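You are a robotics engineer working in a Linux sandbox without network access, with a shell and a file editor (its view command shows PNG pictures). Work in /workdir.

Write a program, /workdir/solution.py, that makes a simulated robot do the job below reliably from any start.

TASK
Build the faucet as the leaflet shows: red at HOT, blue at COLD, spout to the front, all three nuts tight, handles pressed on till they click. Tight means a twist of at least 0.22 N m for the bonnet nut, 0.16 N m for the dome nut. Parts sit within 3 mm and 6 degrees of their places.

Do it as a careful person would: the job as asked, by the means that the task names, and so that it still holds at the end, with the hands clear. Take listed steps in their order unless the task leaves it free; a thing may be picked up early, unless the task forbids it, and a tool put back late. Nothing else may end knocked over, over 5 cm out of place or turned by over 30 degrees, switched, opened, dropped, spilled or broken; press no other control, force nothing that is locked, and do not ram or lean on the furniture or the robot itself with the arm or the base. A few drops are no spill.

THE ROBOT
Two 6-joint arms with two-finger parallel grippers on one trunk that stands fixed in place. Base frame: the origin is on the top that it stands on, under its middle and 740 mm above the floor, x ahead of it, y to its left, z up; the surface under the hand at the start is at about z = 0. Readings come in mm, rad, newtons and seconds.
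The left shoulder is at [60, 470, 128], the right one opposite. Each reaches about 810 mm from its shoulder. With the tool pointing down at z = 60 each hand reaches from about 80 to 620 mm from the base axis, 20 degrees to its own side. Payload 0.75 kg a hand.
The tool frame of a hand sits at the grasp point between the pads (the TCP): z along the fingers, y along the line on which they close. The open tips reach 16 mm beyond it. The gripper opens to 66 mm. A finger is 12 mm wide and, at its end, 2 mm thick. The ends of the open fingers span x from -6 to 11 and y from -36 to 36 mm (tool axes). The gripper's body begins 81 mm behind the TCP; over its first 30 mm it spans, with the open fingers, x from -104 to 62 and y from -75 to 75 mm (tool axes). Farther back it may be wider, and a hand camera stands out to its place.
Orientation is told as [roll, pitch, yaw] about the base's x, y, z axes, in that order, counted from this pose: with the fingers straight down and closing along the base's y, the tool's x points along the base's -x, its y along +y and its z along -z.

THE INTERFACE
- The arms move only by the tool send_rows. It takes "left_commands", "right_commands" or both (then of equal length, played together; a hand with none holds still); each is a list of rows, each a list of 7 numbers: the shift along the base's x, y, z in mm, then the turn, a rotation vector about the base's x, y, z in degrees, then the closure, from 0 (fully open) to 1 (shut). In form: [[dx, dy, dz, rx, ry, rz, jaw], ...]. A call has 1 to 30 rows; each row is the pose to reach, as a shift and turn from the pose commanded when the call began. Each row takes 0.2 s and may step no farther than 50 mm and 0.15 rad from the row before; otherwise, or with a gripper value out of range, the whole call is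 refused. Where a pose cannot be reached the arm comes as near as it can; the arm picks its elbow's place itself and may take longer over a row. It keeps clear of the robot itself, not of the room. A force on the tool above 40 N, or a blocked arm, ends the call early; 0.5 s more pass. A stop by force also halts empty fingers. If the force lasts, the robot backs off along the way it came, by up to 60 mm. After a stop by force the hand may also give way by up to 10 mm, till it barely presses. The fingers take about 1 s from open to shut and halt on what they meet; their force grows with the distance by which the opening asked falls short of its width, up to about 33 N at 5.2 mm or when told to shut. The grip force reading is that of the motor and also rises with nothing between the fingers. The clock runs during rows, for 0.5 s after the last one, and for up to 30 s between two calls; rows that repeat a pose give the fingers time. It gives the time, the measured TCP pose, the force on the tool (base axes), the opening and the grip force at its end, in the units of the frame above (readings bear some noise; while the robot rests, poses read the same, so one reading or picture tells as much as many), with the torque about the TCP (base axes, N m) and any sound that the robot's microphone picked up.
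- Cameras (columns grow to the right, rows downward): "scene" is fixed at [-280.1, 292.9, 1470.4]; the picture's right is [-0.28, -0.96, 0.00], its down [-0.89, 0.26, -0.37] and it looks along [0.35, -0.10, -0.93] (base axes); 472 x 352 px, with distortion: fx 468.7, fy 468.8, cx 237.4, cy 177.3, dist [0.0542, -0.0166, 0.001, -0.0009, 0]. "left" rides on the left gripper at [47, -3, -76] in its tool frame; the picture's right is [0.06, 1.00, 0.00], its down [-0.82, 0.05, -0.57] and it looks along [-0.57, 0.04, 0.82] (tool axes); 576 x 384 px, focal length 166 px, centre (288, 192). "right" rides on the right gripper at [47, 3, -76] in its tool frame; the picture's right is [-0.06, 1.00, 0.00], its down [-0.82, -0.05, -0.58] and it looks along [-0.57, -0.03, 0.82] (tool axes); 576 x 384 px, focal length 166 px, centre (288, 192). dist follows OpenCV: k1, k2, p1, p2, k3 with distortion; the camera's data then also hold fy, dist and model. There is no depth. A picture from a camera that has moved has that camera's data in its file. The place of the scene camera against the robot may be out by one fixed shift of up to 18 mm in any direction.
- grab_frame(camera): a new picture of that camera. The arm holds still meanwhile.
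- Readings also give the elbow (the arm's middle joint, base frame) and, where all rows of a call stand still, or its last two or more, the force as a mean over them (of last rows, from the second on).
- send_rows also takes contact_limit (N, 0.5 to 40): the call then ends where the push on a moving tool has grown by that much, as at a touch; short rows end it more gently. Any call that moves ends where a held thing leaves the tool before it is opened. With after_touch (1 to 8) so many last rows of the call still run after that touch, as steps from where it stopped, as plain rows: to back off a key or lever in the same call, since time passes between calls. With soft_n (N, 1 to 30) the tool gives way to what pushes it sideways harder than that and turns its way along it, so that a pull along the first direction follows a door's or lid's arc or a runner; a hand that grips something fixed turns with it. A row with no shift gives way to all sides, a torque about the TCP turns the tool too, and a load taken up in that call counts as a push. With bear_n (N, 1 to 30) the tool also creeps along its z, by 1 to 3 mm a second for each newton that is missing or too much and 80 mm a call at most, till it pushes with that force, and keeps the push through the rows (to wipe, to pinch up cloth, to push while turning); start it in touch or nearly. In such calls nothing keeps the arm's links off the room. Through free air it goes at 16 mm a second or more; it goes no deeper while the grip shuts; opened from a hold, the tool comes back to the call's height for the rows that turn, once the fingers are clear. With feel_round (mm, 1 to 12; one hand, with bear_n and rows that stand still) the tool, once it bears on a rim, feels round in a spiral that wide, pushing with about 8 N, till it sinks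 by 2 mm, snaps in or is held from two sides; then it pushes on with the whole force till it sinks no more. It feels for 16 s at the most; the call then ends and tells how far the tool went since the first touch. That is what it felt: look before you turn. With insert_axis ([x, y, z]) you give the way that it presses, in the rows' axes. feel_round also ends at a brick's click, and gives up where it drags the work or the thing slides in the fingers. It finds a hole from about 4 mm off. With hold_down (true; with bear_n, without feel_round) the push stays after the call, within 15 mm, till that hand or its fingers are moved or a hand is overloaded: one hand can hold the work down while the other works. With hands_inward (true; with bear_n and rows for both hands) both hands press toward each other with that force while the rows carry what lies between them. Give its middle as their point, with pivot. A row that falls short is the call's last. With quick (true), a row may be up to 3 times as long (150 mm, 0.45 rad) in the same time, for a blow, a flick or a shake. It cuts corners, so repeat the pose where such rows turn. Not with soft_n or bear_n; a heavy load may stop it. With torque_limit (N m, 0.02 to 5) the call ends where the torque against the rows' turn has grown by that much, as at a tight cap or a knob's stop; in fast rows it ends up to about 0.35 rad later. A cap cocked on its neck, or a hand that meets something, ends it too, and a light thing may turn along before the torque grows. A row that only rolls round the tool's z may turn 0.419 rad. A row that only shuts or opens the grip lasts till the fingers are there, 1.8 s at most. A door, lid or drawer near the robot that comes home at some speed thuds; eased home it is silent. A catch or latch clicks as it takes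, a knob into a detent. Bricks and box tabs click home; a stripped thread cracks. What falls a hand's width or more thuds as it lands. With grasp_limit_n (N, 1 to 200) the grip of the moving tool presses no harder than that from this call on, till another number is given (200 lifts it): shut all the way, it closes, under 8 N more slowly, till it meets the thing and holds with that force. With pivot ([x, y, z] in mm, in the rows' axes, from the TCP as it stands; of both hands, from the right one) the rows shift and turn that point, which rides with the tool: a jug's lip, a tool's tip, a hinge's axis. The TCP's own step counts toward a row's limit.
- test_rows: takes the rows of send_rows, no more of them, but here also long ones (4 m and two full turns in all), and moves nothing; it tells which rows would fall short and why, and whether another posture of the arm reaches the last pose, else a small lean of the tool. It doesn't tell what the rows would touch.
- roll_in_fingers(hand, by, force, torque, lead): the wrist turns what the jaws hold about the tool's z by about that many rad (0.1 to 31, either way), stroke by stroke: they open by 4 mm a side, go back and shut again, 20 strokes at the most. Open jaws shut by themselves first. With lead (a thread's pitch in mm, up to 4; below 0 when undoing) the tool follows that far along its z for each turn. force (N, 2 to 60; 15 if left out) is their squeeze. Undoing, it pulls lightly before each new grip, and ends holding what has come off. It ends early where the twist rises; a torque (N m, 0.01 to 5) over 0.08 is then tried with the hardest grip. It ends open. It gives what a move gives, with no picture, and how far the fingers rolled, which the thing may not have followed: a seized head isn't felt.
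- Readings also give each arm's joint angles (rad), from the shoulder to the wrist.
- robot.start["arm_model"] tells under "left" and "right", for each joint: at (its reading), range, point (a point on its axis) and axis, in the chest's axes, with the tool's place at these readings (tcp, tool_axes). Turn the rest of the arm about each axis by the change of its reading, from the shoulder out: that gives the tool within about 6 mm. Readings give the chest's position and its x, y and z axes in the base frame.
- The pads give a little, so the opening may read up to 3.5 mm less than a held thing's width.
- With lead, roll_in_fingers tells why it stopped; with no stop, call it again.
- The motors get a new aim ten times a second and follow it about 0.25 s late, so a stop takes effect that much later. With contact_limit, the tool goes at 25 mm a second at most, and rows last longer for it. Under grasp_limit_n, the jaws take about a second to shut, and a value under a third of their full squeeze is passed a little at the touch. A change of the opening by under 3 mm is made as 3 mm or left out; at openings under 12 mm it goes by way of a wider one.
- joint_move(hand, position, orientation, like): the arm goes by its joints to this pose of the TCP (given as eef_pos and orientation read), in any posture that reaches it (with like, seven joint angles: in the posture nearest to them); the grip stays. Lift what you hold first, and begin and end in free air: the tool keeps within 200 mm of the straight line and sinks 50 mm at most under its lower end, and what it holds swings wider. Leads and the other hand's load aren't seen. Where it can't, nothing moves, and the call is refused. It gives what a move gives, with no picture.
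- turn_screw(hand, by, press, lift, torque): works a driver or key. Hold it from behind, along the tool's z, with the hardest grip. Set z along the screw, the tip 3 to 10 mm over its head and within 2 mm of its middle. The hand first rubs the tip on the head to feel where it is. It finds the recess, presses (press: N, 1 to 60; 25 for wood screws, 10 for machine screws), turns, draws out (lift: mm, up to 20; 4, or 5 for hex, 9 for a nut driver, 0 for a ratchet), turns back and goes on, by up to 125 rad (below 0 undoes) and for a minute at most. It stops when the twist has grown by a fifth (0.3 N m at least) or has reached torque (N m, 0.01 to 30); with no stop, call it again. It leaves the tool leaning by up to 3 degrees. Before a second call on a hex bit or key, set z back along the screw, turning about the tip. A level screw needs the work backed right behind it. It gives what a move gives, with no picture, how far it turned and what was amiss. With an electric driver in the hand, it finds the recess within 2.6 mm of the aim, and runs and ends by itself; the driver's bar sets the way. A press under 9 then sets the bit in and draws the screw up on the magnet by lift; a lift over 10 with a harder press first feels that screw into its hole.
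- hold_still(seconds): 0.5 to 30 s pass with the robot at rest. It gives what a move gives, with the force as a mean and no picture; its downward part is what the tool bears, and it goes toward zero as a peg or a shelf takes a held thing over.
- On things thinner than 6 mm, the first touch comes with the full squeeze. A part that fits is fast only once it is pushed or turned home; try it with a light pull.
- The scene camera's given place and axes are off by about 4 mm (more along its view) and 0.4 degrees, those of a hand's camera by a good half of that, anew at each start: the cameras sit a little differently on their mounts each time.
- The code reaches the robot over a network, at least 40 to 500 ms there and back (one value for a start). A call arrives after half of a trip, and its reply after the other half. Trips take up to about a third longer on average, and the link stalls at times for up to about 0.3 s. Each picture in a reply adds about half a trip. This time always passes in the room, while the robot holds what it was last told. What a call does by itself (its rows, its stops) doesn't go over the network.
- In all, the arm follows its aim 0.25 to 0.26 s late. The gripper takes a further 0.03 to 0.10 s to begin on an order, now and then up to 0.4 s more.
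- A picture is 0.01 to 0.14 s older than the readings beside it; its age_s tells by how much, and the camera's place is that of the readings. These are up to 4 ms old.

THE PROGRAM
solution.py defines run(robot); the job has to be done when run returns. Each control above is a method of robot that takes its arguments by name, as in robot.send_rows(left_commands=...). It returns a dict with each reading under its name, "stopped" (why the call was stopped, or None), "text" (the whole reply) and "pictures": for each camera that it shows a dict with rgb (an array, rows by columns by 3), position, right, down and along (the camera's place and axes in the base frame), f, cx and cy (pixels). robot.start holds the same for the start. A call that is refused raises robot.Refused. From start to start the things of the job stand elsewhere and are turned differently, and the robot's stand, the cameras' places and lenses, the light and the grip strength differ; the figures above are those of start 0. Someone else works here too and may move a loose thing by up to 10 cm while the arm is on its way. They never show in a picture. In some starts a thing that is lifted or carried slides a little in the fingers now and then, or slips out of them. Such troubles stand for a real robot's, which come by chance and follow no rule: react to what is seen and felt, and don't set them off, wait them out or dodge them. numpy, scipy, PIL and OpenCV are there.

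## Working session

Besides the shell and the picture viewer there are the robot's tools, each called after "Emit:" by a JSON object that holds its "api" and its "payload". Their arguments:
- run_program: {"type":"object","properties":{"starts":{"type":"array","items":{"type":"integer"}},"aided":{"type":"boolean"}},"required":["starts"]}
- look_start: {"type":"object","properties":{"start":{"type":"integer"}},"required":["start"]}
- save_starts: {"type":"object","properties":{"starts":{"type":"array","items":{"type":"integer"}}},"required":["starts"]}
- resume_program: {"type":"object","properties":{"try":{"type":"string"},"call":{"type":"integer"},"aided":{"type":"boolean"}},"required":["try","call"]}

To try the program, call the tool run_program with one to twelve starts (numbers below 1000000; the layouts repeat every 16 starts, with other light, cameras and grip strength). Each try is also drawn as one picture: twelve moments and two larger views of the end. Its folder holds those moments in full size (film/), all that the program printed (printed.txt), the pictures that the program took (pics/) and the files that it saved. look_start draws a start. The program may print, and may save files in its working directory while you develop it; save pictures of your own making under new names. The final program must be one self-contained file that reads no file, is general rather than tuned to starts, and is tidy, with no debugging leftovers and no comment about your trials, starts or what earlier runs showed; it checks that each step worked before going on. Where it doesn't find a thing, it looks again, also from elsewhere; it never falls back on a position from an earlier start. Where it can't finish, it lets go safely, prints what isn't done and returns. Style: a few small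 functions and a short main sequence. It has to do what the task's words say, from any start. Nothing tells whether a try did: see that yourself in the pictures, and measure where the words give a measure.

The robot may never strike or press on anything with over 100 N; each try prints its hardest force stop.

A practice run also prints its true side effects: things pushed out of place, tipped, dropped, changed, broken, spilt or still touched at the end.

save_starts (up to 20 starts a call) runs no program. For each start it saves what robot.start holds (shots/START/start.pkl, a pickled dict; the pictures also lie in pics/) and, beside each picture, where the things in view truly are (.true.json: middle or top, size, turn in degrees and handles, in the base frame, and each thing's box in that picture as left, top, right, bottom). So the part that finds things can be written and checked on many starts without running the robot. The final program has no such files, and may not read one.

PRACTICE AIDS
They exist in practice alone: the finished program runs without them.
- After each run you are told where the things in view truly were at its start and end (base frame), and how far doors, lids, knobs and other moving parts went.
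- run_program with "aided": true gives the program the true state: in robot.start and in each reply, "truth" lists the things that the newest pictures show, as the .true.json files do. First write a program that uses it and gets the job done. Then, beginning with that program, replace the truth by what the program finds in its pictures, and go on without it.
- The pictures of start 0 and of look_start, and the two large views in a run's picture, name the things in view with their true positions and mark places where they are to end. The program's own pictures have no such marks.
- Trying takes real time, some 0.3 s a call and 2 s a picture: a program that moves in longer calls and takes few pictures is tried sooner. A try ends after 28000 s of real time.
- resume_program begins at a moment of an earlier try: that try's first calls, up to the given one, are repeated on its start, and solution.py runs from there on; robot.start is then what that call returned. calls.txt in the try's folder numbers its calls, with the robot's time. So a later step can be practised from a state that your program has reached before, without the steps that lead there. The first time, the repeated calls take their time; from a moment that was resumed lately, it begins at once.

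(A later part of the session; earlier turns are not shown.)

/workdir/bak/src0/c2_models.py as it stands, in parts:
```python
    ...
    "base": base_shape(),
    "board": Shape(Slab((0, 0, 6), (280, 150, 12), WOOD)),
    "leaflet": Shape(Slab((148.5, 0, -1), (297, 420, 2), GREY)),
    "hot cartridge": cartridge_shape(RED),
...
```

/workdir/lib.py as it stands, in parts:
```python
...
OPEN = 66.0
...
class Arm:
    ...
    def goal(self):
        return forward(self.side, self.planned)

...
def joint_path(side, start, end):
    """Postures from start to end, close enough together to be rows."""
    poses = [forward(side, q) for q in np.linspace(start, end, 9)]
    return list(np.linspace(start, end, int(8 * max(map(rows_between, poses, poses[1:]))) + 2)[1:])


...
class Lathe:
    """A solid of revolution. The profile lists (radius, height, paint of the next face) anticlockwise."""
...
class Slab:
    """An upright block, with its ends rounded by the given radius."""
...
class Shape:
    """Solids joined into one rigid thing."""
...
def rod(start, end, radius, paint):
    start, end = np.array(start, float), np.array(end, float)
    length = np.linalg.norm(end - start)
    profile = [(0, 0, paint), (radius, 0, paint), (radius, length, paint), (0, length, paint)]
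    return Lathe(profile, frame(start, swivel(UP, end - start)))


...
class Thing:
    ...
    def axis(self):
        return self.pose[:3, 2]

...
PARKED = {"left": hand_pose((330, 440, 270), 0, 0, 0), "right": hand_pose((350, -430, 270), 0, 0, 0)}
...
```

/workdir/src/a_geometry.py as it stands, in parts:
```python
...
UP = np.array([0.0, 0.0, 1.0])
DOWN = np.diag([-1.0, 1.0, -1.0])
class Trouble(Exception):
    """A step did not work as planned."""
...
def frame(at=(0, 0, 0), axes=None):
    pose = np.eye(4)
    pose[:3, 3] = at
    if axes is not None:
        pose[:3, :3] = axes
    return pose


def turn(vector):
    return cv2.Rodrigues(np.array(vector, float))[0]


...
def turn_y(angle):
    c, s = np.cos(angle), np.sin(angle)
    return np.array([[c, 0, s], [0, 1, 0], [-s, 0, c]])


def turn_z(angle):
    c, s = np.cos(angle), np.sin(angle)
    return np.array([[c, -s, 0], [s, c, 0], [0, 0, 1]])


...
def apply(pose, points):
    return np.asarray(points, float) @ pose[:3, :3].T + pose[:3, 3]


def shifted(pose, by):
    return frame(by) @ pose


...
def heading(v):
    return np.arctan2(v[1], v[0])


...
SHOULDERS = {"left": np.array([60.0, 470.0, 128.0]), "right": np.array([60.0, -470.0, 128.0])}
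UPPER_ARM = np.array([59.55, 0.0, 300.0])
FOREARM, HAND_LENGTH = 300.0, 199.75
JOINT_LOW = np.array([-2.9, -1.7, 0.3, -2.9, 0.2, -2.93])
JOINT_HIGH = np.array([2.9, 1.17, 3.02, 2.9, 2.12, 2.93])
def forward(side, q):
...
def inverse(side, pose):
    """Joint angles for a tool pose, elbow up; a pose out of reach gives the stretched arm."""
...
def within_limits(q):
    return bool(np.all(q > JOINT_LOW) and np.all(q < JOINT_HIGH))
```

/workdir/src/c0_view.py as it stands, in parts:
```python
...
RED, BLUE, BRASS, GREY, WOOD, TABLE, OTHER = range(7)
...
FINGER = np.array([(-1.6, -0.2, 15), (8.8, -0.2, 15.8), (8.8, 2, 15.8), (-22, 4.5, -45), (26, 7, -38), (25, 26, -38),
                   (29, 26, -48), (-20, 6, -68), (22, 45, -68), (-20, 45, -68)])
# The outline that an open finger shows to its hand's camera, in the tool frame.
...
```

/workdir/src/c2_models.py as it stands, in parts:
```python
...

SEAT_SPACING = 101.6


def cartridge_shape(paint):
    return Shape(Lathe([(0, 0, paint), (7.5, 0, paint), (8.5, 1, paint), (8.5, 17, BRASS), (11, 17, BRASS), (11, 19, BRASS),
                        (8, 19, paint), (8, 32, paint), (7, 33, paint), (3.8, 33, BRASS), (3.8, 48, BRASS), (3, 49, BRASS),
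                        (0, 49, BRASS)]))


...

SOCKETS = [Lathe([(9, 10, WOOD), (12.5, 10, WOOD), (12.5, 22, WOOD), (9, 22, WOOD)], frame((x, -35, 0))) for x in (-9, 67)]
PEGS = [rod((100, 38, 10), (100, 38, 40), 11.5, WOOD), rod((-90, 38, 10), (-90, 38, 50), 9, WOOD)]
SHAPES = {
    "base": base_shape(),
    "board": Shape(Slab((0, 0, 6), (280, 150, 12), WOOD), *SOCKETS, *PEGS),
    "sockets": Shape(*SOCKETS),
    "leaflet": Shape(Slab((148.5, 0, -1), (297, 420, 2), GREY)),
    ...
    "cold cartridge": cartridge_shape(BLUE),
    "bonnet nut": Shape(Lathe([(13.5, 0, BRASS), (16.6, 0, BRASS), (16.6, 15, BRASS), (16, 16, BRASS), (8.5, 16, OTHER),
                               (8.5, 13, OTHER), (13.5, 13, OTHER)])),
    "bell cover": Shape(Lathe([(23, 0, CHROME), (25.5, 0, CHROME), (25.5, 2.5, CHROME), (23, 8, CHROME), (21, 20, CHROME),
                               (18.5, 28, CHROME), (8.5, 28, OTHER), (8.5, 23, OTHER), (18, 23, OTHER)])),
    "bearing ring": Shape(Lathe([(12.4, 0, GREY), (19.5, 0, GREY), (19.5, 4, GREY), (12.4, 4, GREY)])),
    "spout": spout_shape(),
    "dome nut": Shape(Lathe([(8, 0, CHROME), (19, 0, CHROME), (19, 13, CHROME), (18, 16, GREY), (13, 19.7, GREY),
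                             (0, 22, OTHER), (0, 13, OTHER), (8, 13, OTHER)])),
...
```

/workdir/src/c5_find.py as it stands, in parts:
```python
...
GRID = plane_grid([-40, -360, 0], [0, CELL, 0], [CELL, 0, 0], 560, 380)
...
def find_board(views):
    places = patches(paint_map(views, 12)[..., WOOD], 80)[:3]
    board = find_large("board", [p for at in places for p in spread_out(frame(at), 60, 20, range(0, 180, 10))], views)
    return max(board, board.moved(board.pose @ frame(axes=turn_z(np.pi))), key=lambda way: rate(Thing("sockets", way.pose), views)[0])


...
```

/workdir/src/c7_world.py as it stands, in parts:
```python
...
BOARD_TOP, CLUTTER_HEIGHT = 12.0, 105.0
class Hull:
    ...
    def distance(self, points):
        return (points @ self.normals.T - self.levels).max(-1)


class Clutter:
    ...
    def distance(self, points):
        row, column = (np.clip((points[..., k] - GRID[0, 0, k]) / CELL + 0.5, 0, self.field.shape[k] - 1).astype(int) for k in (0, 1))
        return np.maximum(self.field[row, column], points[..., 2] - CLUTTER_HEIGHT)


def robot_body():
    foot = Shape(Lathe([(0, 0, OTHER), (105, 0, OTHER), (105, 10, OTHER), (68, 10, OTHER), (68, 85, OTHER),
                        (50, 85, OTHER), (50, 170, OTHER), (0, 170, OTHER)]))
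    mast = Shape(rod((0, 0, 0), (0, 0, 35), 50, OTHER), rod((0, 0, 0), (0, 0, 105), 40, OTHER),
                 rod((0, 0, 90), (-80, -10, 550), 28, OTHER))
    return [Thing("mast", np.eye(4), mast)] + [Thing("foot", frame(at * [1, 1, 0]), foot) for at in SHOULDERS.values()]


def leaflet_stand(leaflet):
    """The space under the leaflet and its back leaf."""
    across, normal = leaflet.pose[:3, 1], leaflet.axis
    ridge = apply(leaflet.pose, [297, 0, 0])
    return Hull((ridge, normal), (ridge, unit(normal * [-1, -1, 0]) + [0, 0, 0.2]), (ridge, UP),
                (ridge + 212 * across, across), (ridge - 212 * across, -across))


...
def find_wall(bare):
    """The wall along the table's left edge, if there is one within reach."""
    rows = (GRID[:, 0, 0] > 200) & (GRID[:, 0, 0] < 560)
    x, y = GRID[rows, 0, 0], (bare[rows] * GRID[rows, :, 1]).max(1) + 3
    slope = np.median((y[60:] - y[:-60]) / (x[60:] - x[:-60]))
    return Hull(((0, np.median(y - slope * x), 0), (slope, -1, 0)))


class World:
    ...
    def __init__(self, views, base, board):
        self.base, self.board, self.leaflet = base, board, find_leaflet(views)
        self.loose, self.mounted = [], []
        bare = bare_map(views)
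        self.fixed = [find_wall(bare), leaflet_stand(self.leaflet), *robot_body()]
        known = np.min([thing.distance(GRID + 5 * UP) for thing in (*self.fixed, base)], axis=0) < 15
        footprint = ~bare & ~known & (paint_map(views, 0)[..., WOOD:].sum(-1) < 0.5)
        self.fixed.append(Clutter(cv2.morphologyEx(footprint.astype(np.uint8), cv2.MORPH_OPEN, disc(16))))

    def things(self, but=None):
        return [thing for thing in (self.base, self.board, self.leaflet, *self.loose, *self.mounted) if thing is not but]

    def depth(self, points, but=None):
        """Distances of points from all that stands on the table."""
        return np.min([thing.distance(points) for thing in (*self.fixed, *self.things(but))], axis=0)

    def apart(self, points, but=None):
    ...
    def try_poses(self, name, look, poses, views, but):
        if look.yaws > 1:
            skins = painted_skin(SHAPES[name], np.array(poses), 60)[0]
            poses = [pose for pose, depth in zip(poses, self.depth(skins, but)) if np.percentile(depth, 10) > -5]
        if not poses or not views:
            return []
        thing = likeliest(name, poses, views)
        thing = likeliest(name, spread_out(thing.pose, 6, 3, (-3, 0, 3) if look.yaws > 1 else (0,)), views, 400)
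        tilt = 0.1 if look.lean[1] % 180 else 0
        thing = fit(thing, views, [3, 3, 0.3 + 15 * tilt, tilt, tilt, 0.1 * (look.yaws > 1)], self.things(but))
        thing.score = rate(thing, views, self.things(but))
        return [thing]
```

View /workdir/v/a.png

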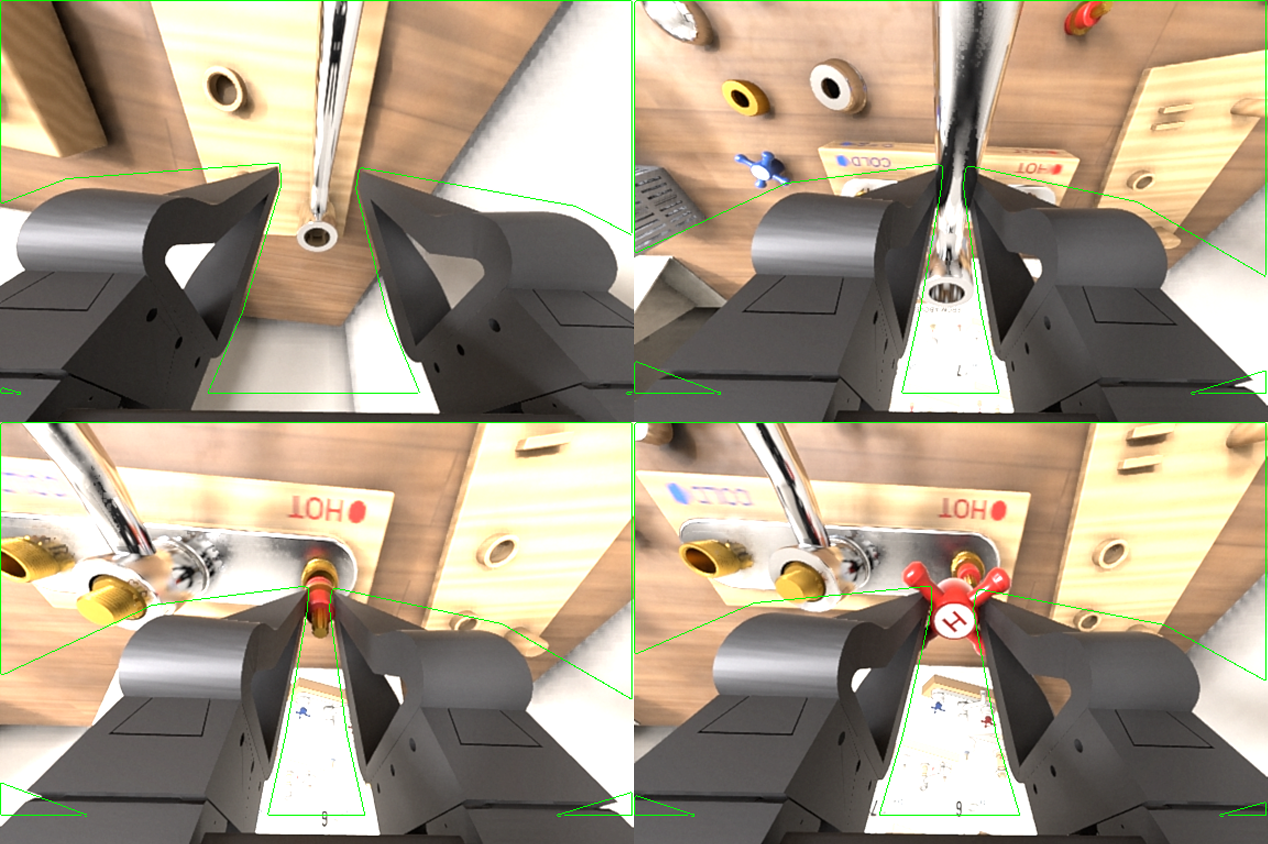

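```bash
cd /workdir && python - <<'E'
p='/workdir/src/c0_view.py'; s=open(p).read()
s=s.replace("(22, 45, -68), (-20, 45, -68)])","(22, 45, -68), (-20, 90, -68)])")
open(p,'w').write(s)
p='/workdir/src/c2_models.py'; s=open(p).read()
i=s.index("SOCKETS = "); j=s.index("SHAPES = {")
s=s[:i]+'''def fittings_shape():
    """The sockets and pegs on the parts board."""
    socket = [(9, 12, WOOD), (12.5, 12, WOOD), (12.5, 22, WOOD), (9, 22, WOOD)]
    return Shape(*(Lathe(socket, frame((x, -35, 0))) for x in (-9, 67)),
                 rod((100, 38, 12), (100, 38, 40), 11.5, WOOD), rod((-90, 38, 12), (-90, 38, 50), 9, WOOD))


'''+s[j:]
s=s.replace('"board": Shape(Slab((0, 0, 6), (280, 150, 12), WOOD), *SOCKETS, *PEGS),\n    "sockets": Shape(*SOCKETS),','"board": Shape(Slab((0, 0, 6), (280, 150, 12), WOOD)),\n    "fittings": fittings_shape(),')
open(p,'w').write(s)
p='/workdir/src/c5_find.py'; s=open(p).read()
s=s.replace('Thing("sockets"','Thing("fittings"')
open(p,'w').write(s)
p='/workdir/src/c7_world.py'; s=open(p).read()
s=s.replace('''        self.loose, self.mounted = [], []
''','''        self.fittings, self.loose, self.mounted = Thing("fittings", board.pose), [], []
''')
s=s.replace('''        return [thing for thing in (self.base, self.board, self.leaflet, *self.loose, *self.mounted) if thing is not but]
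''','''        things = self.base, self.board, self.fittings, self.leaflet, *self.loose, *self.mounted
        return [thing for thing in things if thing is not but]
''')
s=s.replace('''        """Distances of points from all that stands on the table."""
        return np.min([thing.distance(points) for thing in (*self.fixed, *self.things(but))], axis=0)
''','''        """Distances of points from all that stands on the table, as far as they are small."""
        depth = np.min([obstacle.distance(points) for obstacle in self.fixed], axis=0)
        for thing in (*self.body, *self.things(but)):
            near = np.sum((points - thing.middle) ** 2, axis=-1) < (thing.shape.size + 65) ** 2
            depth[near] = np.minimum(depth[near], thing.distance(points[near]))
        return depth
''')
s=s.replace('''        self.fixed = [find_wall(bare), leaflet_stand(self.leaflet), *robot_body()]
        known = np.min([thing.distance(GRID + 5 * UP) for thing in (*self.fixed, base)], axis=0) < 15
''','''        self.fixed, self.body = [find_wall(bare), leaflet_stand(self.leaflet)], robot_body()
        known = self.depth(GRID + 5 * UP) < 15
''')
s=s.replace("if np.percentile(depth, 10) > -5]","if np.percentile(depth, 15) > -5]")
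open(p,'w').write(s)
E
cat > src/e_plan.py <<'E'
# ---------------------------------------------------------------- planning

TIP = 17.0
# Cross-sections of a finger: tool z, back and front x, inner and outer distance from its pad.
FINGER_LEVELS = np.array([(-70, -22, 24, 5, 42), (-45, -28, 28, 4, 24), (-20, -19, 18, 1, 19), (0, -8, 14, 0, 9), (TIP, -3, 8, 0, 2)])
HAND_BOXES = [((-20, 20), (-75, 75), (-98, -75)), ((30, 62), (-9, 9), (-90, -72)), ((-120, -35), (-22, 22), (-135, -95))]


@lru_cache(64)
def hand_points(gap):
    """Points on the hand, in its tool frame, each with the room that it needs."""
    rows = []
    for z in (TIP, 12, 6, 0, -8, -16, -25, -35, -45, -57, -70):
        back, front, inner, outer = (np.interp(z, FINGER_LEVELS[:, 0], column) for column in FINGER_LEVELS[:, 1:].T)
        rows += [(x, sign * (gap / 2 + out), z, 1 + (TIP - z) / 15)
                 for x in (back, (back + front) / 2, front) for out in (inner, outer) for sign in (-1, 1)]
    for xs, ys, zs in HAND_BOXES:
        xs, ys = (np.linspace(low, high, int((high - low) / 20) + 2) for low, high in (xs, ys))
        rows += [(x, y, z, 8) for x in xs for y in ys for z in zs]
    return np.array(rows + [(0, 0, z, 48) for z in (-135, -170, -HAND_LENGTH)])


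def posture(side, pose):
    """The joint angles for a tool pose, or None where the arm cannot take it."""
    q = inverse(side, pose)
    return q if within_limits(q) and q[2] > STRETCHED else None


def room_around(world, side, postures, gap, held=None, but=None):
    """For each posture, the room that is left at each point of the arm and of what it holds."""
    hand = hand_points(round(gap))
    if held:
        skin = apply(held.pose, held.shape.points[::len(held.shape.points) // 80])
        hand = np.vstack([hand, np.column_stack([skin, np.ones(len(skin))])])
    tools = np.array([forward(side, q) for q in postures])
    elbows = SHOULDERS[side] + np.array([turn_z(q[0]) @ turn_y(q[1]) @ UPPER_ARM for q in postures])[:, None]
    wrists = (tools[:, :3, 3] - HAND_LENGTH * tools[:, :3, 2])[:, None]
    points = np.concatenate([hand[:, :3] @ np.swapaxes(tools[:, :3, :3], 1, 2) + tools[:, None, :3, 3],
                             elbows + np.linspace(0, 0.85, 6)[:, None] * (wrists - elbows),
                             elbows + np.array([[0.15], [0.3], [0.45]]) * (SHOULDERS[side] - elbows)], axis=1)
    return np.minimum(world.depth(points, but), points[..., 2]) - np.r_[hand[:, 3], np.full(9, 45)]


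def awkwardness(world, side, routes, gap, but=None):
    """For each list of tool poses, how tight and how far out it is for the arm; infinite where it cannot be done."""
    costs = np.full(len(routes), np.inf)
    postures = [[posture(side, pose) for pose in route] for route in routes]
    able = [k for k, route in enumerate(postures) if all(q is not None for q in route)]
    if able:
        postures = np.array([postures[k] for k in able])
        room = room_around(world, side, postures.reshape(-1, 6), gap, but=but).reshape(len(able), -1)
        stretch = np.maximum(1 - postures[..., 2].min(1), 0) ** 2
        costs[able] = np.where(room.min(1) > 0, np.sqrt(np.exp(-np.maximum(room, 0) / 3).sum(1)) + 8 * stretch, np.inf)
    return costs


def backed(pose, by):
    """The tool pose drawn back along its fingers."""
    return pose @ frame(-by * UP)


@dataclass
class Kind:
    """How a kind of part is gripped, and the heights of its foot on the base as it is put on."""
    pinch: tuple
    width: float
    home: float
    entry: float
    clear: float
    turns: int = 24
    gap: float = 0.0


KINDS = {
    "cartridge": Kind((0, 0, 26), 16, 60, 75, 75),
    "bonnet nut": Kind((0, 0, 9), 34, 66, 81, 109),
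    "bell cover": Kind((0, 0, 13), 46, 60, 70, 109),
    "bearing ring": Kind((0, 0, 2), 39, 66, 115, 126),
    "spout": Kind((72, 0, 34), 16, 70, 115, 126, 1),
    "dome nut": Kind((0, 0, 8.5), 39, 113, 126, 126),
    "handle": Kind((0, 0, 11), 32, 95, 109, 109, 4),
}


def kind_of(name):
    return KINDS[name.removeprefix("hot ").removeprefix("cold ")]


def grasps(part):
    """Tool poses in the part's frame, in groups that differ only by the part's symmetry, each with its drawback."""
    kind = kind_of(part.name)
    if part.name == "spout":
        for roll, pitch, flip, reach in itertools.product(range(-90, 91, 15), (-25, 0, 25), (0, np.pi), (TIP, 10, 6)):
            axes = turn(np.radians(roll) * PIPE) @ turn_y(np.radians(pitch)) @ turn_z(flip) @ DOWN
            yield [frame(kind.pinch, axes) @ frame((reach - TIP) * UP)], abs(roll) / 30 + abs(pitch) / 50 + (TIP - reach) / 10
        return
    level = heading(np.linalg.inv(part.pose)[:3, 2]) if abs(part.axis[2]) < 0.9 else 0
    spins = np.arange(kind.turns) * 2 * np.pi / kind.turns + (np.pi / 4 if kind.turns == 4 else level)
    for pitch in (0, -15, 15, -30, 30, -45, 45, -60, 60):
        tilted = frame(kind.pinch, turn_y(np.radians(pitch)) @ DOWN) @ frame((5 - TIP) * UP)
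        yield [frame(axes=turn_z(spin)) @ tilted for spin in spins], 4 * np.sqrt(abs(pitch) / 15)


@dataclass
class Plan:
    arm: Arm
    part: Thing
    grasp: np.ndarray
    opening: float
    cost: float


def off_the_floor(world, tool, opening):
    """The tool pose, raised a little where its fingertips would come too near the table or the board."""
    tips = apply(tool, hand_points(round(opening))[:24, :3])
    floor = BOARD_TOP * (world.board.distance(tips * [1, 1, 0] + 6 * UP) < 2)
    return shifted(tool, np.clip(3.5 - (tips[:, 2] - floor).min(), 0, 4) * UP)


def ways_to_put(part, held, goal):
    """The tool poses that bring a held part to its goal."""
    turns = kind_of(part.name).turns
    return [goal @ frame(axes=turn_z(2 * np.pi * k / turns)) @ np.linalg.inv(held) for k in range(turns)]


def put_costs(world, arm, part, tools, lifts):
    routes = [[shifted(tool, lift * UP) for lift in lifts] for tool in tools]
    return awkwardness(world, arm.side, routes, kind_of(part.name).width + 10, but=part)


def plan_move(world, arm, part, goal, lifts):
    """The best way for an arm to take a part and bring it down to a goal from the given heights over it."""
    best, width = Plan(arm, part, None, 0, np.inf), kind_of(part.name).width
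    for group, drawback in sorted(grasps(part), key=lambda pair: pair[1]):
        tools = [part.pose @ grasp for grasp in group if (part.pose @ grasp)[2, 2] < -0.45]
        tools = [tool for tool in tools if abs(tool[2, 1]) < 0.1 or part.name == "spout"]
        if not tools or drawback > best.cost:
            continue
        drawback += put_costs(world, arm, part, ways_to_put(part, np.linalg.inv(group[0]), goal), lifts).min()
        for margin in (24, 14) if drawback < best.cost else ():
            opening = min(width + margin, OPEN)
            raised = [off_the_floor(world, tool, opening) for tool in tools]
            costs = awkwardness(world, arm.side, [[tool, backed(tool, 20), backed(tool, 55)] for tool in raised], opening)
            costs += awkwardness(world, arm.side, [[shifted(tool, 45 * UP)] for tool in raised], width, but=part)
            costs += drawback + 20 / margin
            if costs.min() < best.cost:
                best = Plan(arm, part, np.linalg.inv(part.pose) @ raised[costs.argmin()], opening, costs.min())
    return best


def above(side, pose, height):
    """The posture at a height over a pose, drawn in as far as the arm needs."""
    pose = shifted(pose, max(height - pose[2, 3], 0) * UP)
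    wrist = pose[:3, 3] - HAND_LENGTH * pose[:3, 2] - SHOULDERS[side]
    farthest = np.sqrt(max(597 ** 2 - wrist[2] ** 2, 1))
    return inverse(side, shifted(pose, min(farthest / np.hypot(*wrist[:2]) - 1, 0) * wrist * [1, 1, 0]))


def plan_path(world, arm, pose, held=None):
    """Postures that lead to a pose clear of all things, as low as that allows."""
    start, end, best = arm.planned, inverse(arm.side, pose), (-np.inf, None)
    middle = inverse(arm.side, PARKED[arm.side])
    for via, height in itertools.product(([], [np.r_[(start[0] + end[0]) / 2, middle[1:5], (start[5] + end[5]) / 2]]),
                                         (0, 110, 150, 190, 240, 300)):
        stops = [start, above(arm.side, arm.goal, height), *via, above(arm.side, pose, height), end]
        if all(np.all((q > JOINT_LOW - 0.1) & (q < JOINT_HIGH + 0.1)) for q in stops):
            legs = [joint_path(arm.side, a, b) + [b] for a, b in zip(stops, stops[1:]) if np.abs(b - a).max() > 1e-3]
            path = [q for leg in legs for q in leg] or [end]
            checked = [start, *(q for a, b in zip([start] + path, path) for q in ((a + b) / 2, b))]
            room = room_around(world, arm.side, checked, arm.gap, held).min(1)
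            spare = room.min() - min(18, room[0] - 1, room[-1] - 1)
            if spare >= 0:
                return path
            best = max(best, (room.min(), path), key=lambda pair: pair[0])
    if best[0] < 0:
        raise Trouble("the arm's way is blocked")
    return best[1]


E
sed -i 's/^JOINT_HIGH = .*/&\nSTRETCHED = 0.5/' src/a_geometry.py; sed -i 's/^SEAT_SPACING = 101.6/&\nPIPE = unit(np.array([123.0, 0.0, 55.0]))/' src/c2_models.py; sed -i 's/JOINT_LOW = .*/JOINT_LOW = np.array([-2.9, -1.7, 0.3, -2.9, 0.2, -2.95])/; s/JOINT_HIGH = .*/JOINT_HIGH = np.array([2.9, 1.17, 3.02, 2.9, 2.12, 2.95])/' src/a_geometry.py
./build.sh; (./py det.py 0 1 2 3 4 5 6 7 > /tmp/o1 2>&1 & ./py det.py 8 9 10 11 12 13 14 15 > /tmp/o2 2>&1; wait); cat /tmp/o1 /tmp/o2 | grep -E "ERR|TILT|rror|^2 "; ./py - <<'E'
from off import *
for q2 in (0.4,0.5,0.6,0.8,1.0): print(q2,np.linalg.norm(UPPER_ARM+turn_y(q2)@[0,0,300]))
E
```

```text
0 s 72/97 TILT81/90 (37/96)|hh 78/83 (34/25)|ch 80/92 (25/22)|hc 74/62 (48/31)|cc 68/50|bn 87/90 84/84 (49/93)|br 91/92 (69/65)|bc 79/97 80/94 (48/68)|dn 78/91 (46/82) 17s
2 s 72/96 (32/89)|hh 74/82 (35/27)|ch 75/89 (34/35)|hc 65/53 (48/29)|cc 55/51 (46/42)|bn 84/84 79/82|br 88/97 (63/74)|bc 79/98 70/90 (53/84)|dn 79/98 (60/82) 24s
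0.4 602.7031597654084
0.5 598.8663775289069
0.6 593.5328876803262
0.8 578.432833879898
1.0 557.553921915586
```

```bash
cd /workdir && ls && wc -l src/*.py && cat build.sh py pr.sh
```

```text
ba.py
ba9.pkl
bak
build.sh
cal
det.py
dev.py
e1.py
exp.py
fit9.pkl
fitk.py
fr.py
kin.py
lib.py
m1.py
off.py
pics
pr.sh
py
rec.py
runs
sfm.py
sfm5.pkl
sfm5.txt
sfm9.pkl
shots
solution.py
src
start0
tools.py
v
  120 src/a_geometry.py
  141 src/b_arm.py
   88 src/c0_view.py
  138 src/c1_shapes.py
   62 src/c2_models.py
  110 src/c4_fit.py
  152 src/c5_find.py
  104 src/c6_calib.py
  125 src/c7_world.py
   36 src/d_tour.py
  179 src/e_plan.py
 1255 total
#!/bin/bash
# ./build.sh [extra files]: lib.py = sources, solution.py = sources + extras
cd /workdir; cat src/*.py > lib.py; cat lib.py "$@" > solution.py
#!/bin/bash
cd /workdir; OMP_NUM_THREADS=1 OPENBLAS_NUM_THREADS=1 PYTHONPATH=/workdir:$PYTHONPATH exec python "$@"
#!/bin/bash
d=$(ls -d /workdir/runs/* | tail -1); cut -c1-${2:-190} ${1:-$d}/printed.txt
```

```bash
cd /workdir && cat src/a_geometry.py src/b_arm.py src/c0_view.py
```

```text
"""Builds the kitchen faucet of the leaflet with two arms and their hand cameras.

Lengths are in mm, angles in rad, poses are 4 x 4 matrices in the robot's base frame.
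"""
import itertools
from dataclasses import dataclass, field
from functools import cached_property, lru_cache

import cv2
import numpy as np
from scipy.optimize import least_squares
from scipy.spatial import KDTree
from scipy.spatial.transform import Rotation

UP = np.array([0.0, 0.0, 1.0])
DOWN = np.diag([-1.0, 1.0, -1.0])


class Trouble(Exception):
    """A step did not work as planned."""


# ---------------------------------------------------------------- geometry

def frame(at=(0, 0, 0), axes=None):
    pose = np.eye(4)
    pose[:3, 3] = at
    if axes is not None:
        pose[:3, :3] = axes
    return pose


def turn(vector):
    return cv2.Rodrigues(np.array(vector, float))[0]


def turn_vector(axes):
    return Rotation.from_matrix(axes).as_rotvec()


def turn_y(angle):
    c, s = np.cos(angle), np.sin(angle)
    return np.array([[c, 0, s], [0, 1, 0], [-s, 0, c]])


def turn_z(angle):
    c, s = np.cos(angle), np.sin(angle)
    return np.array([[c, -s, 0], [s, c, 0], [0, 0, 1]])


def mean_frame(poses):
    poses = np.array(poses)
    return frame(poses[:, :3, 3].mean(0), Rotation.from_matrix(poses[:, :3, :3]).mean().as_matrix())


def apply(pose, points):
    return np.asarray(points, float) @ pose[:3, :3].T + pose[:3, 3]


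def shifted(pose, by):
    return frame(by) @ pose


def unit(v):
    return v / np.maximum(np.linalg.norm(v, axis=-1, keepdims=True), 1e-9)


def wrap(angle, period=2 * np.pi):
    return (angle + period / 2) % period - period / 2


def heading(v):
    return np.arctan2(v[1], v[0])


def plane_grid(origin, across, up, width, height):
    columns, rows = np.meshgrid(np.arange(width), np.arange(height))
    return np.array(origin) + columns[..., None] * np.array(across) + rows[..., None] * np.array(up)


def hand_pose(at, roll, pitch, yaw):
    """Tool pose from angles in degrees, counted from fingers straight down."""
    return frame(at, Rotation.from_euler("xyz", [roll, pitch, yaw], degrees=True).as_matrix() @ DOWN)


# -------------------------------------------------------------- kinematics

SHOULDERS = {"left": np.array([60.0, 470.0, 128.0]), "right": np.array([60.0, -470.0, 128.0])}
UPPER_ARM = np.array([59.55, 0.0, 300.0])
FOREARM, HAND_LENGTH = 300.0, 199.75
JOINT_LOW = np.array([-2.9, -1.7, 0.3, -2.9, 0.2, -2.95])
JOINT_HIGH = np.array([2.9, 1.17, 3.02, 2.9, 2.12, 2.95])
STRETCHED = 0.5


def forward(side, q):
    axes = turn_z(q[0]) @ turn_y(q[1])
    elbow = SHOULDERS[side] + axes @ UPPER_ARM
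    axes = axes @ turn_y(q[2])
    wrist = elbow + FOREARM * axes[:, 2]
    axes = axes @ turn_z(q[3]) @ turn_y(q[4]) @ turn_z(q[5])
    return frame(wrist + HAND_LENGTH * axes[:, 2], axes)


def inverse(side, pose):
    """Joint angles for a tool pose, elbow up; a pose out of reach gives the stretched arm."""
    wrist = pose[:3, 3] - HAND_LENGTH * pose[:3, 2] - SHOULDERS[side]
    upper, bend = np.linalg.norm(UPPER_ARM), np.arctan2(UPPER_ARM[0], UPPER_ARM[2])
    span = min(np.linalg.norm(wrist), upper + FOREARM - 1e-6)
    inner = np.arccos((upper ** 2 + span ** 2 - FOREARM ** 2) / (2 * upper * span))
    knee = np.arccos((upper ** 2 + FOREARM ** 2 - span ** 2) / (2 * upper * FOREARM))
    q = [heading(wrist), np.arctan2(np.hypot(*wrist[:2]), wrist[2]) - inner - bend, np.pi - knee + bend]
    rest = (turn_z(q[0]) @ turn_y(q[1] + q[2])).T @ pose[:3, :3]
    return np.array(q + [heading(rest[:, 2]), np.arccos(np.clip(rest[2, 2], -1, 1)), np.arctan2(rest[2, 1], -rest[2, 0])])


def within_limits(q):
    return bool(np.all(q > JOINT_LOW) and np.all(q < JOINT_HIGH))


# --------------------------------------------------------------------- arm

OPEN = 66.0
SAG = np.array([0.0, 11.0, 1.0, 0.0, 10.0, 0.0]) * 1e-3
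FRICTION = np.array([2.5, 11.0, 5.0, 2.5, 2.8, 3.0]) * 1e-3
DEADBAND = np.array([1.2, 2.5, 2.0, 3.0, 3.0, 5.0]) * 1e-3


class Arm:
    """One arm, moved in true poses: it allows for its joints' zero errors, sag and friction."""

    def __init__(self, robot, side):
        self.robot, self.side, self.reply = robot, side, robot.start
        self.errors = np.zeros(12)
        self.mount = np.linalg.inv(self.read_pose()) @ camera_frame(robot.start["pictures"][side])
        self.sag, self.friction = SAG.copy(), FRICTION.copy()
        self.closure, self.table_tint = 0.0, None
        self.resume_from_here()
        self.order = inverse(side, frame(self.reading("eef_pos"), DOWN))

    def reading(self, name):
        return self.reply[f"{self.side}_{name}"]

    def read_pose(self):
        return hand_pose(self.reading("eef_pos"), *np.degrees(self.reading("orientation")))

    def true_mount(self):
        return frame(self.errors[6:9]) @ self.mount @ frame(axes=turn(self.errors[9:]))

    @property
    def gap(self):
        return self.reading("finger_gap")

    @property
    def joints(self):
        return self.measured + self.errors[:6]

    @property
    def pose(self):
        return forward(self.side, self.joints)

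    @property
    def planned(self):
        return self.aim + self.errors[:6]

    @property
    def goal(self):
        return forward(self.side, self.planned)

    def look(self):
        view = View(self, self.robot.grab_frame(camera=self.side)["pictures"][self.side])
        self.measured = view.joints
        return view

    def resume_from_here(self):
        self.measured = self.aim = self.order = inverse(self.side, self.read_pose())
        self.way = np.zeros(6)

    def send(self, orders, **options):
        """Plays joint orders as rows. Returns why the robot stopped, or None."""
        start = forward(self.side, self.order)
        poses = [forward(self.side, order) for order in orders]
        rows = [[*(pose[:3, 3] - start[:3, 3]), *np.degrees(turn_vector(pose[:3, :3] @ start[:3, :3].T)), self.closure]
                for pose in poses]
        self.reply = self.robot.send_rows(**{f"{self.side}_commands": rows}, **options)
        self.order, self.measured = orders[-1], inverse(self.side, self.read_pose())
        if self.reply["stopped"]:
            self.resume_from_here()
        return self.reply["stopped"]

    def follow(self, path, rest=1, firm=True, **options):
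        """Runs through true joint vectors. A firm arm leads each moving joint by its friction."""
        orders, reached = [self.order], self.measured
        for q in path:
            self.aim = q - self.errors[:6]
            moving = (np.abs(self.aim - reached) > DEADBAND) | (not firm)
            self.way = np.where(moving, np.sign(self.aim - reached) * firm, self.way)
            reached = np.where(moving, self.aim, reached)
            order = np.where(moving, self.aim - self.sag + self.way * self.friction, orders[-1])
            count = int(rows_between(forward(self.side, orders[-1]), forward(self.side, order)) / 1.35) + 1
            orders += list(np.linspace(orders[-1], order, count + 1)[1:])
        orders = orders[1:] + orders[-1:] * rest
        while orders:
            start, count = forward(self.side, self.order), 1
            while count < min(30, len(orders)) and angle_between(forward(self.side, orders[count]), start) < 2.9:
                count += 1
            stop = self.send(orders[:count], **options)
            if stop:
                return stop
            orders = orders[count:]
        return None

    def swing(self, q, **options):
        """Goes to a posture by turning all joints evenly."""
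        return self.follow(joint_path(self.side, self.planned, q), **options)

    def slide(self, pose, step=25.0, **options):
        """Goes to a pose along a straight line."""
        return self.follow(straight_path(self.side, self.goal, pose, step), **options)

    def learn(self):
        """Takes the joints' present lag, in free air, as a lesson on their sag and friction."""
        surprise = (self.measured - self.order - self.sag + self.way * self.friction) * np.abs(self.way)
        self.sag = self.sag + 0.4 * surprise
        self.friction = np.clip(self.friction - 0.12 * surprise * self.way, 0.5 * FRICTION, 2 * FRICTION)

    def settle(self, tolerance=0.9, rounds=5):
        """Nudges the joints until the tool rests where it was sent."""
        for _ in range(rounds):
            self.learn()
            miss = self.goal[:3, 3] - self.pose[:3, 3]
            if np.linalg.norm(miss * [1, 1, 0.4]) < tolerance:
                break
            self.follow([self.planned])

    def set_gap(self, gap, **options):
        self.closure = float(np.clip(1 - gap / OPEN, 0, 1))
        self.send([self.order] * 2, **options)


def angle_between(a, b):
    return np.linalg.norm(turn_vector(a[:3, :3] @ b[:3, :3].T))


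def rows_between(a, b):
    return max(np.linalg.norm(a[:3, 3] - b[:3, 3]) / 35, angle_between(a, b) / 0.105)


def joint_path(side, start, end):
    """Postures from start to end, close enough together to be rows."""
    poses = [forward(side, q) for q in np.linspace(start, end, 9)]
    return list(np.linspace(start, end, int(8 * max(map(rows_between, poses, poses[1:]))) + 2)[1:])


def straight_path(side, start, end, step):
    shift, spin = end[:3, 3] - start[:3, 3], turn_vector(end[:3, :3] @ start[:3, :3].T)
    count = int(max(np.linalg.norm(shift) / step, np.linalg.norm(spin) / 0.1)) + 1
    return [inverse(side, frame(start[:3, 3] + t * shift, turn(t * spin) @ start[:3, :3]))
            for t in np.arange(1, count + 1) / count]


# ---------------------------------------------------------------- pictures

RED, BLUE, BRASS, GREY, WOOD, TABLE, OTHER = range(7)
CHROME = GREY + 6
# Corners of one finger: tool x, distance outward from its pad, tool z.
FINGER = np.array([(-1.6, -0.2, 15), (8.8, -0.2, 15.8), (8.8, 2, 15.8), (-22, 4.5, -45), (26, 7, -38), (25, 26, -38),
                   (29, 26, -48), (-20, 6, -68), (22, 45, -68), (-20, 90, -68)])
# The outline that an open finger shows to its hand's camera, in the tool frame.
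FINGER_OUTLINE = np.array([(19.72, 55.4, -38), (8.55, 33.33, 15.38), (-1.13, 32.95, 14.5), (-19.04, 37.52, -40)])


class View:
    """A hand camera's picture, with the camera's place corrected by its arm's calibration."""

    def __init__(self, arm, picture):
        self.arm, self.rgb, self.gap = arm, picture["rgb"], arm.gap
        self.focal = picture["f"]
        self.centre = np.array([picture["cx"], picture["cy"]]) - 0.5
        self.reported, self.read_pose = camera_frame(picture), arm.read_pose()
        self.locate()

    def locate(self):
        self.joints = inverse(self.arm.side, self.reported @ np.linalg.inv(self.arm.mount))
        self.tool = forward(self.arm.side, self.joints + self.arm.errors[:6])
        self.camera = self.tool @ self.arm.true_mount()
        self.eye = self.camera[:3, 3]

    @cached_property
    def free(self):
        return self.clear_of_fingers(1)

    @cached_property
    def logs(self):
        return np.log(cv2.GaussianBlur(self.rgb.astype(np.float32), (0, 0), 0.6) + 20)

    def tints(self):
        return self.logs[..., ::2] - self.logs[..., 1:2]

    @cached_property
    def paints(self):
        """How much each pixel looks like each paint, judged against the table's colour."""
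        a, b = np.moveaxis(cv2.GaussianBlur(self.tints(), (0, 0), 0.5) - self.arm.table_tint, 2, 0)
        red, blue, brass = ramp(np.minimum(a, a + b), 0.1, 0.22), ramp(b, 0.29, 0.39), ramp(-a - b, 0.14, 0.22)
        plain = (1 - red) * (1 - blue) * (1 - brass)
        grey = plain * ramp(b - a, 0.16, 0.26)
        wood = (plain - grey) * ramp(-a - b, 0.025, 0.055)
        return np.dstack([red, blue, brass, grey, wood, plain - grey - wood]).astype(np.float32)

    @cached_property
    def slopes(self):
        return np.dstack([cv2.Scharr(self.logs, -1, *order, scale=1 / 32) for order in ((1, 0), (0, 1))])

    def project(self, points):
        local = (np.asarray(points) - self.eye) @ self.camera[:3, :3]
        return self.centre + self.focal * local[..., :2] / np.maximum(local[..., 2:], 1e-3)

    def local_rays(self, pixels):
        flat = (np.asarray(pixels, float) - self.centre) / self.focal
        return unit(np.concatenate([flat, np.ones_like(flat[..., :1])], axis=-1))

    def sample(self, image, points):
        return read_pixels(image, self.project(points))

    def clear_of_fingers(self, margin):
        mask = np.ones(self.rgb.shape[:2], np.uint8)
        for sign in (-1, 1):
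            corners = self.project(apply(self.tool, (FINGER + [0, self.gap / 2, 0]) * [1, sign, 1]))
            cv2.fillConvexPoly(mask, cv2.convexHull(np.round(corners).astype(np.int32)), 0)
        mask[-25:] = 0
        return cv2.erode(mask, np.ones((2 * margin + 1,) * 2), borderValue=0)


def ramp(x, low, high):
    return np.clip((x - low) / (high - low), 0, 1)


def camera_frame(picture):
    axes = np.array([picture["right"], picture["down"], picture["along"]]).T
    return frame(picture["position"], Rotation.from_matrix(axes).as_matrix())


def read_pixels(image, pixels):
    flat = np.clip(pixels, -9, 9999).astype(np.float32).reshape(-1, 2)
    padded = np.resize(flat, (len(flat) // 512 + 1, 512, 2))
    values = cv2.remap(image, padded, None, cv2.INTER_LINEAR).reshape(-1, *image.shape[2:])
    return values[:len(flat)].reshape(*pixels.shape[:-1], *image.shape[2:])
```

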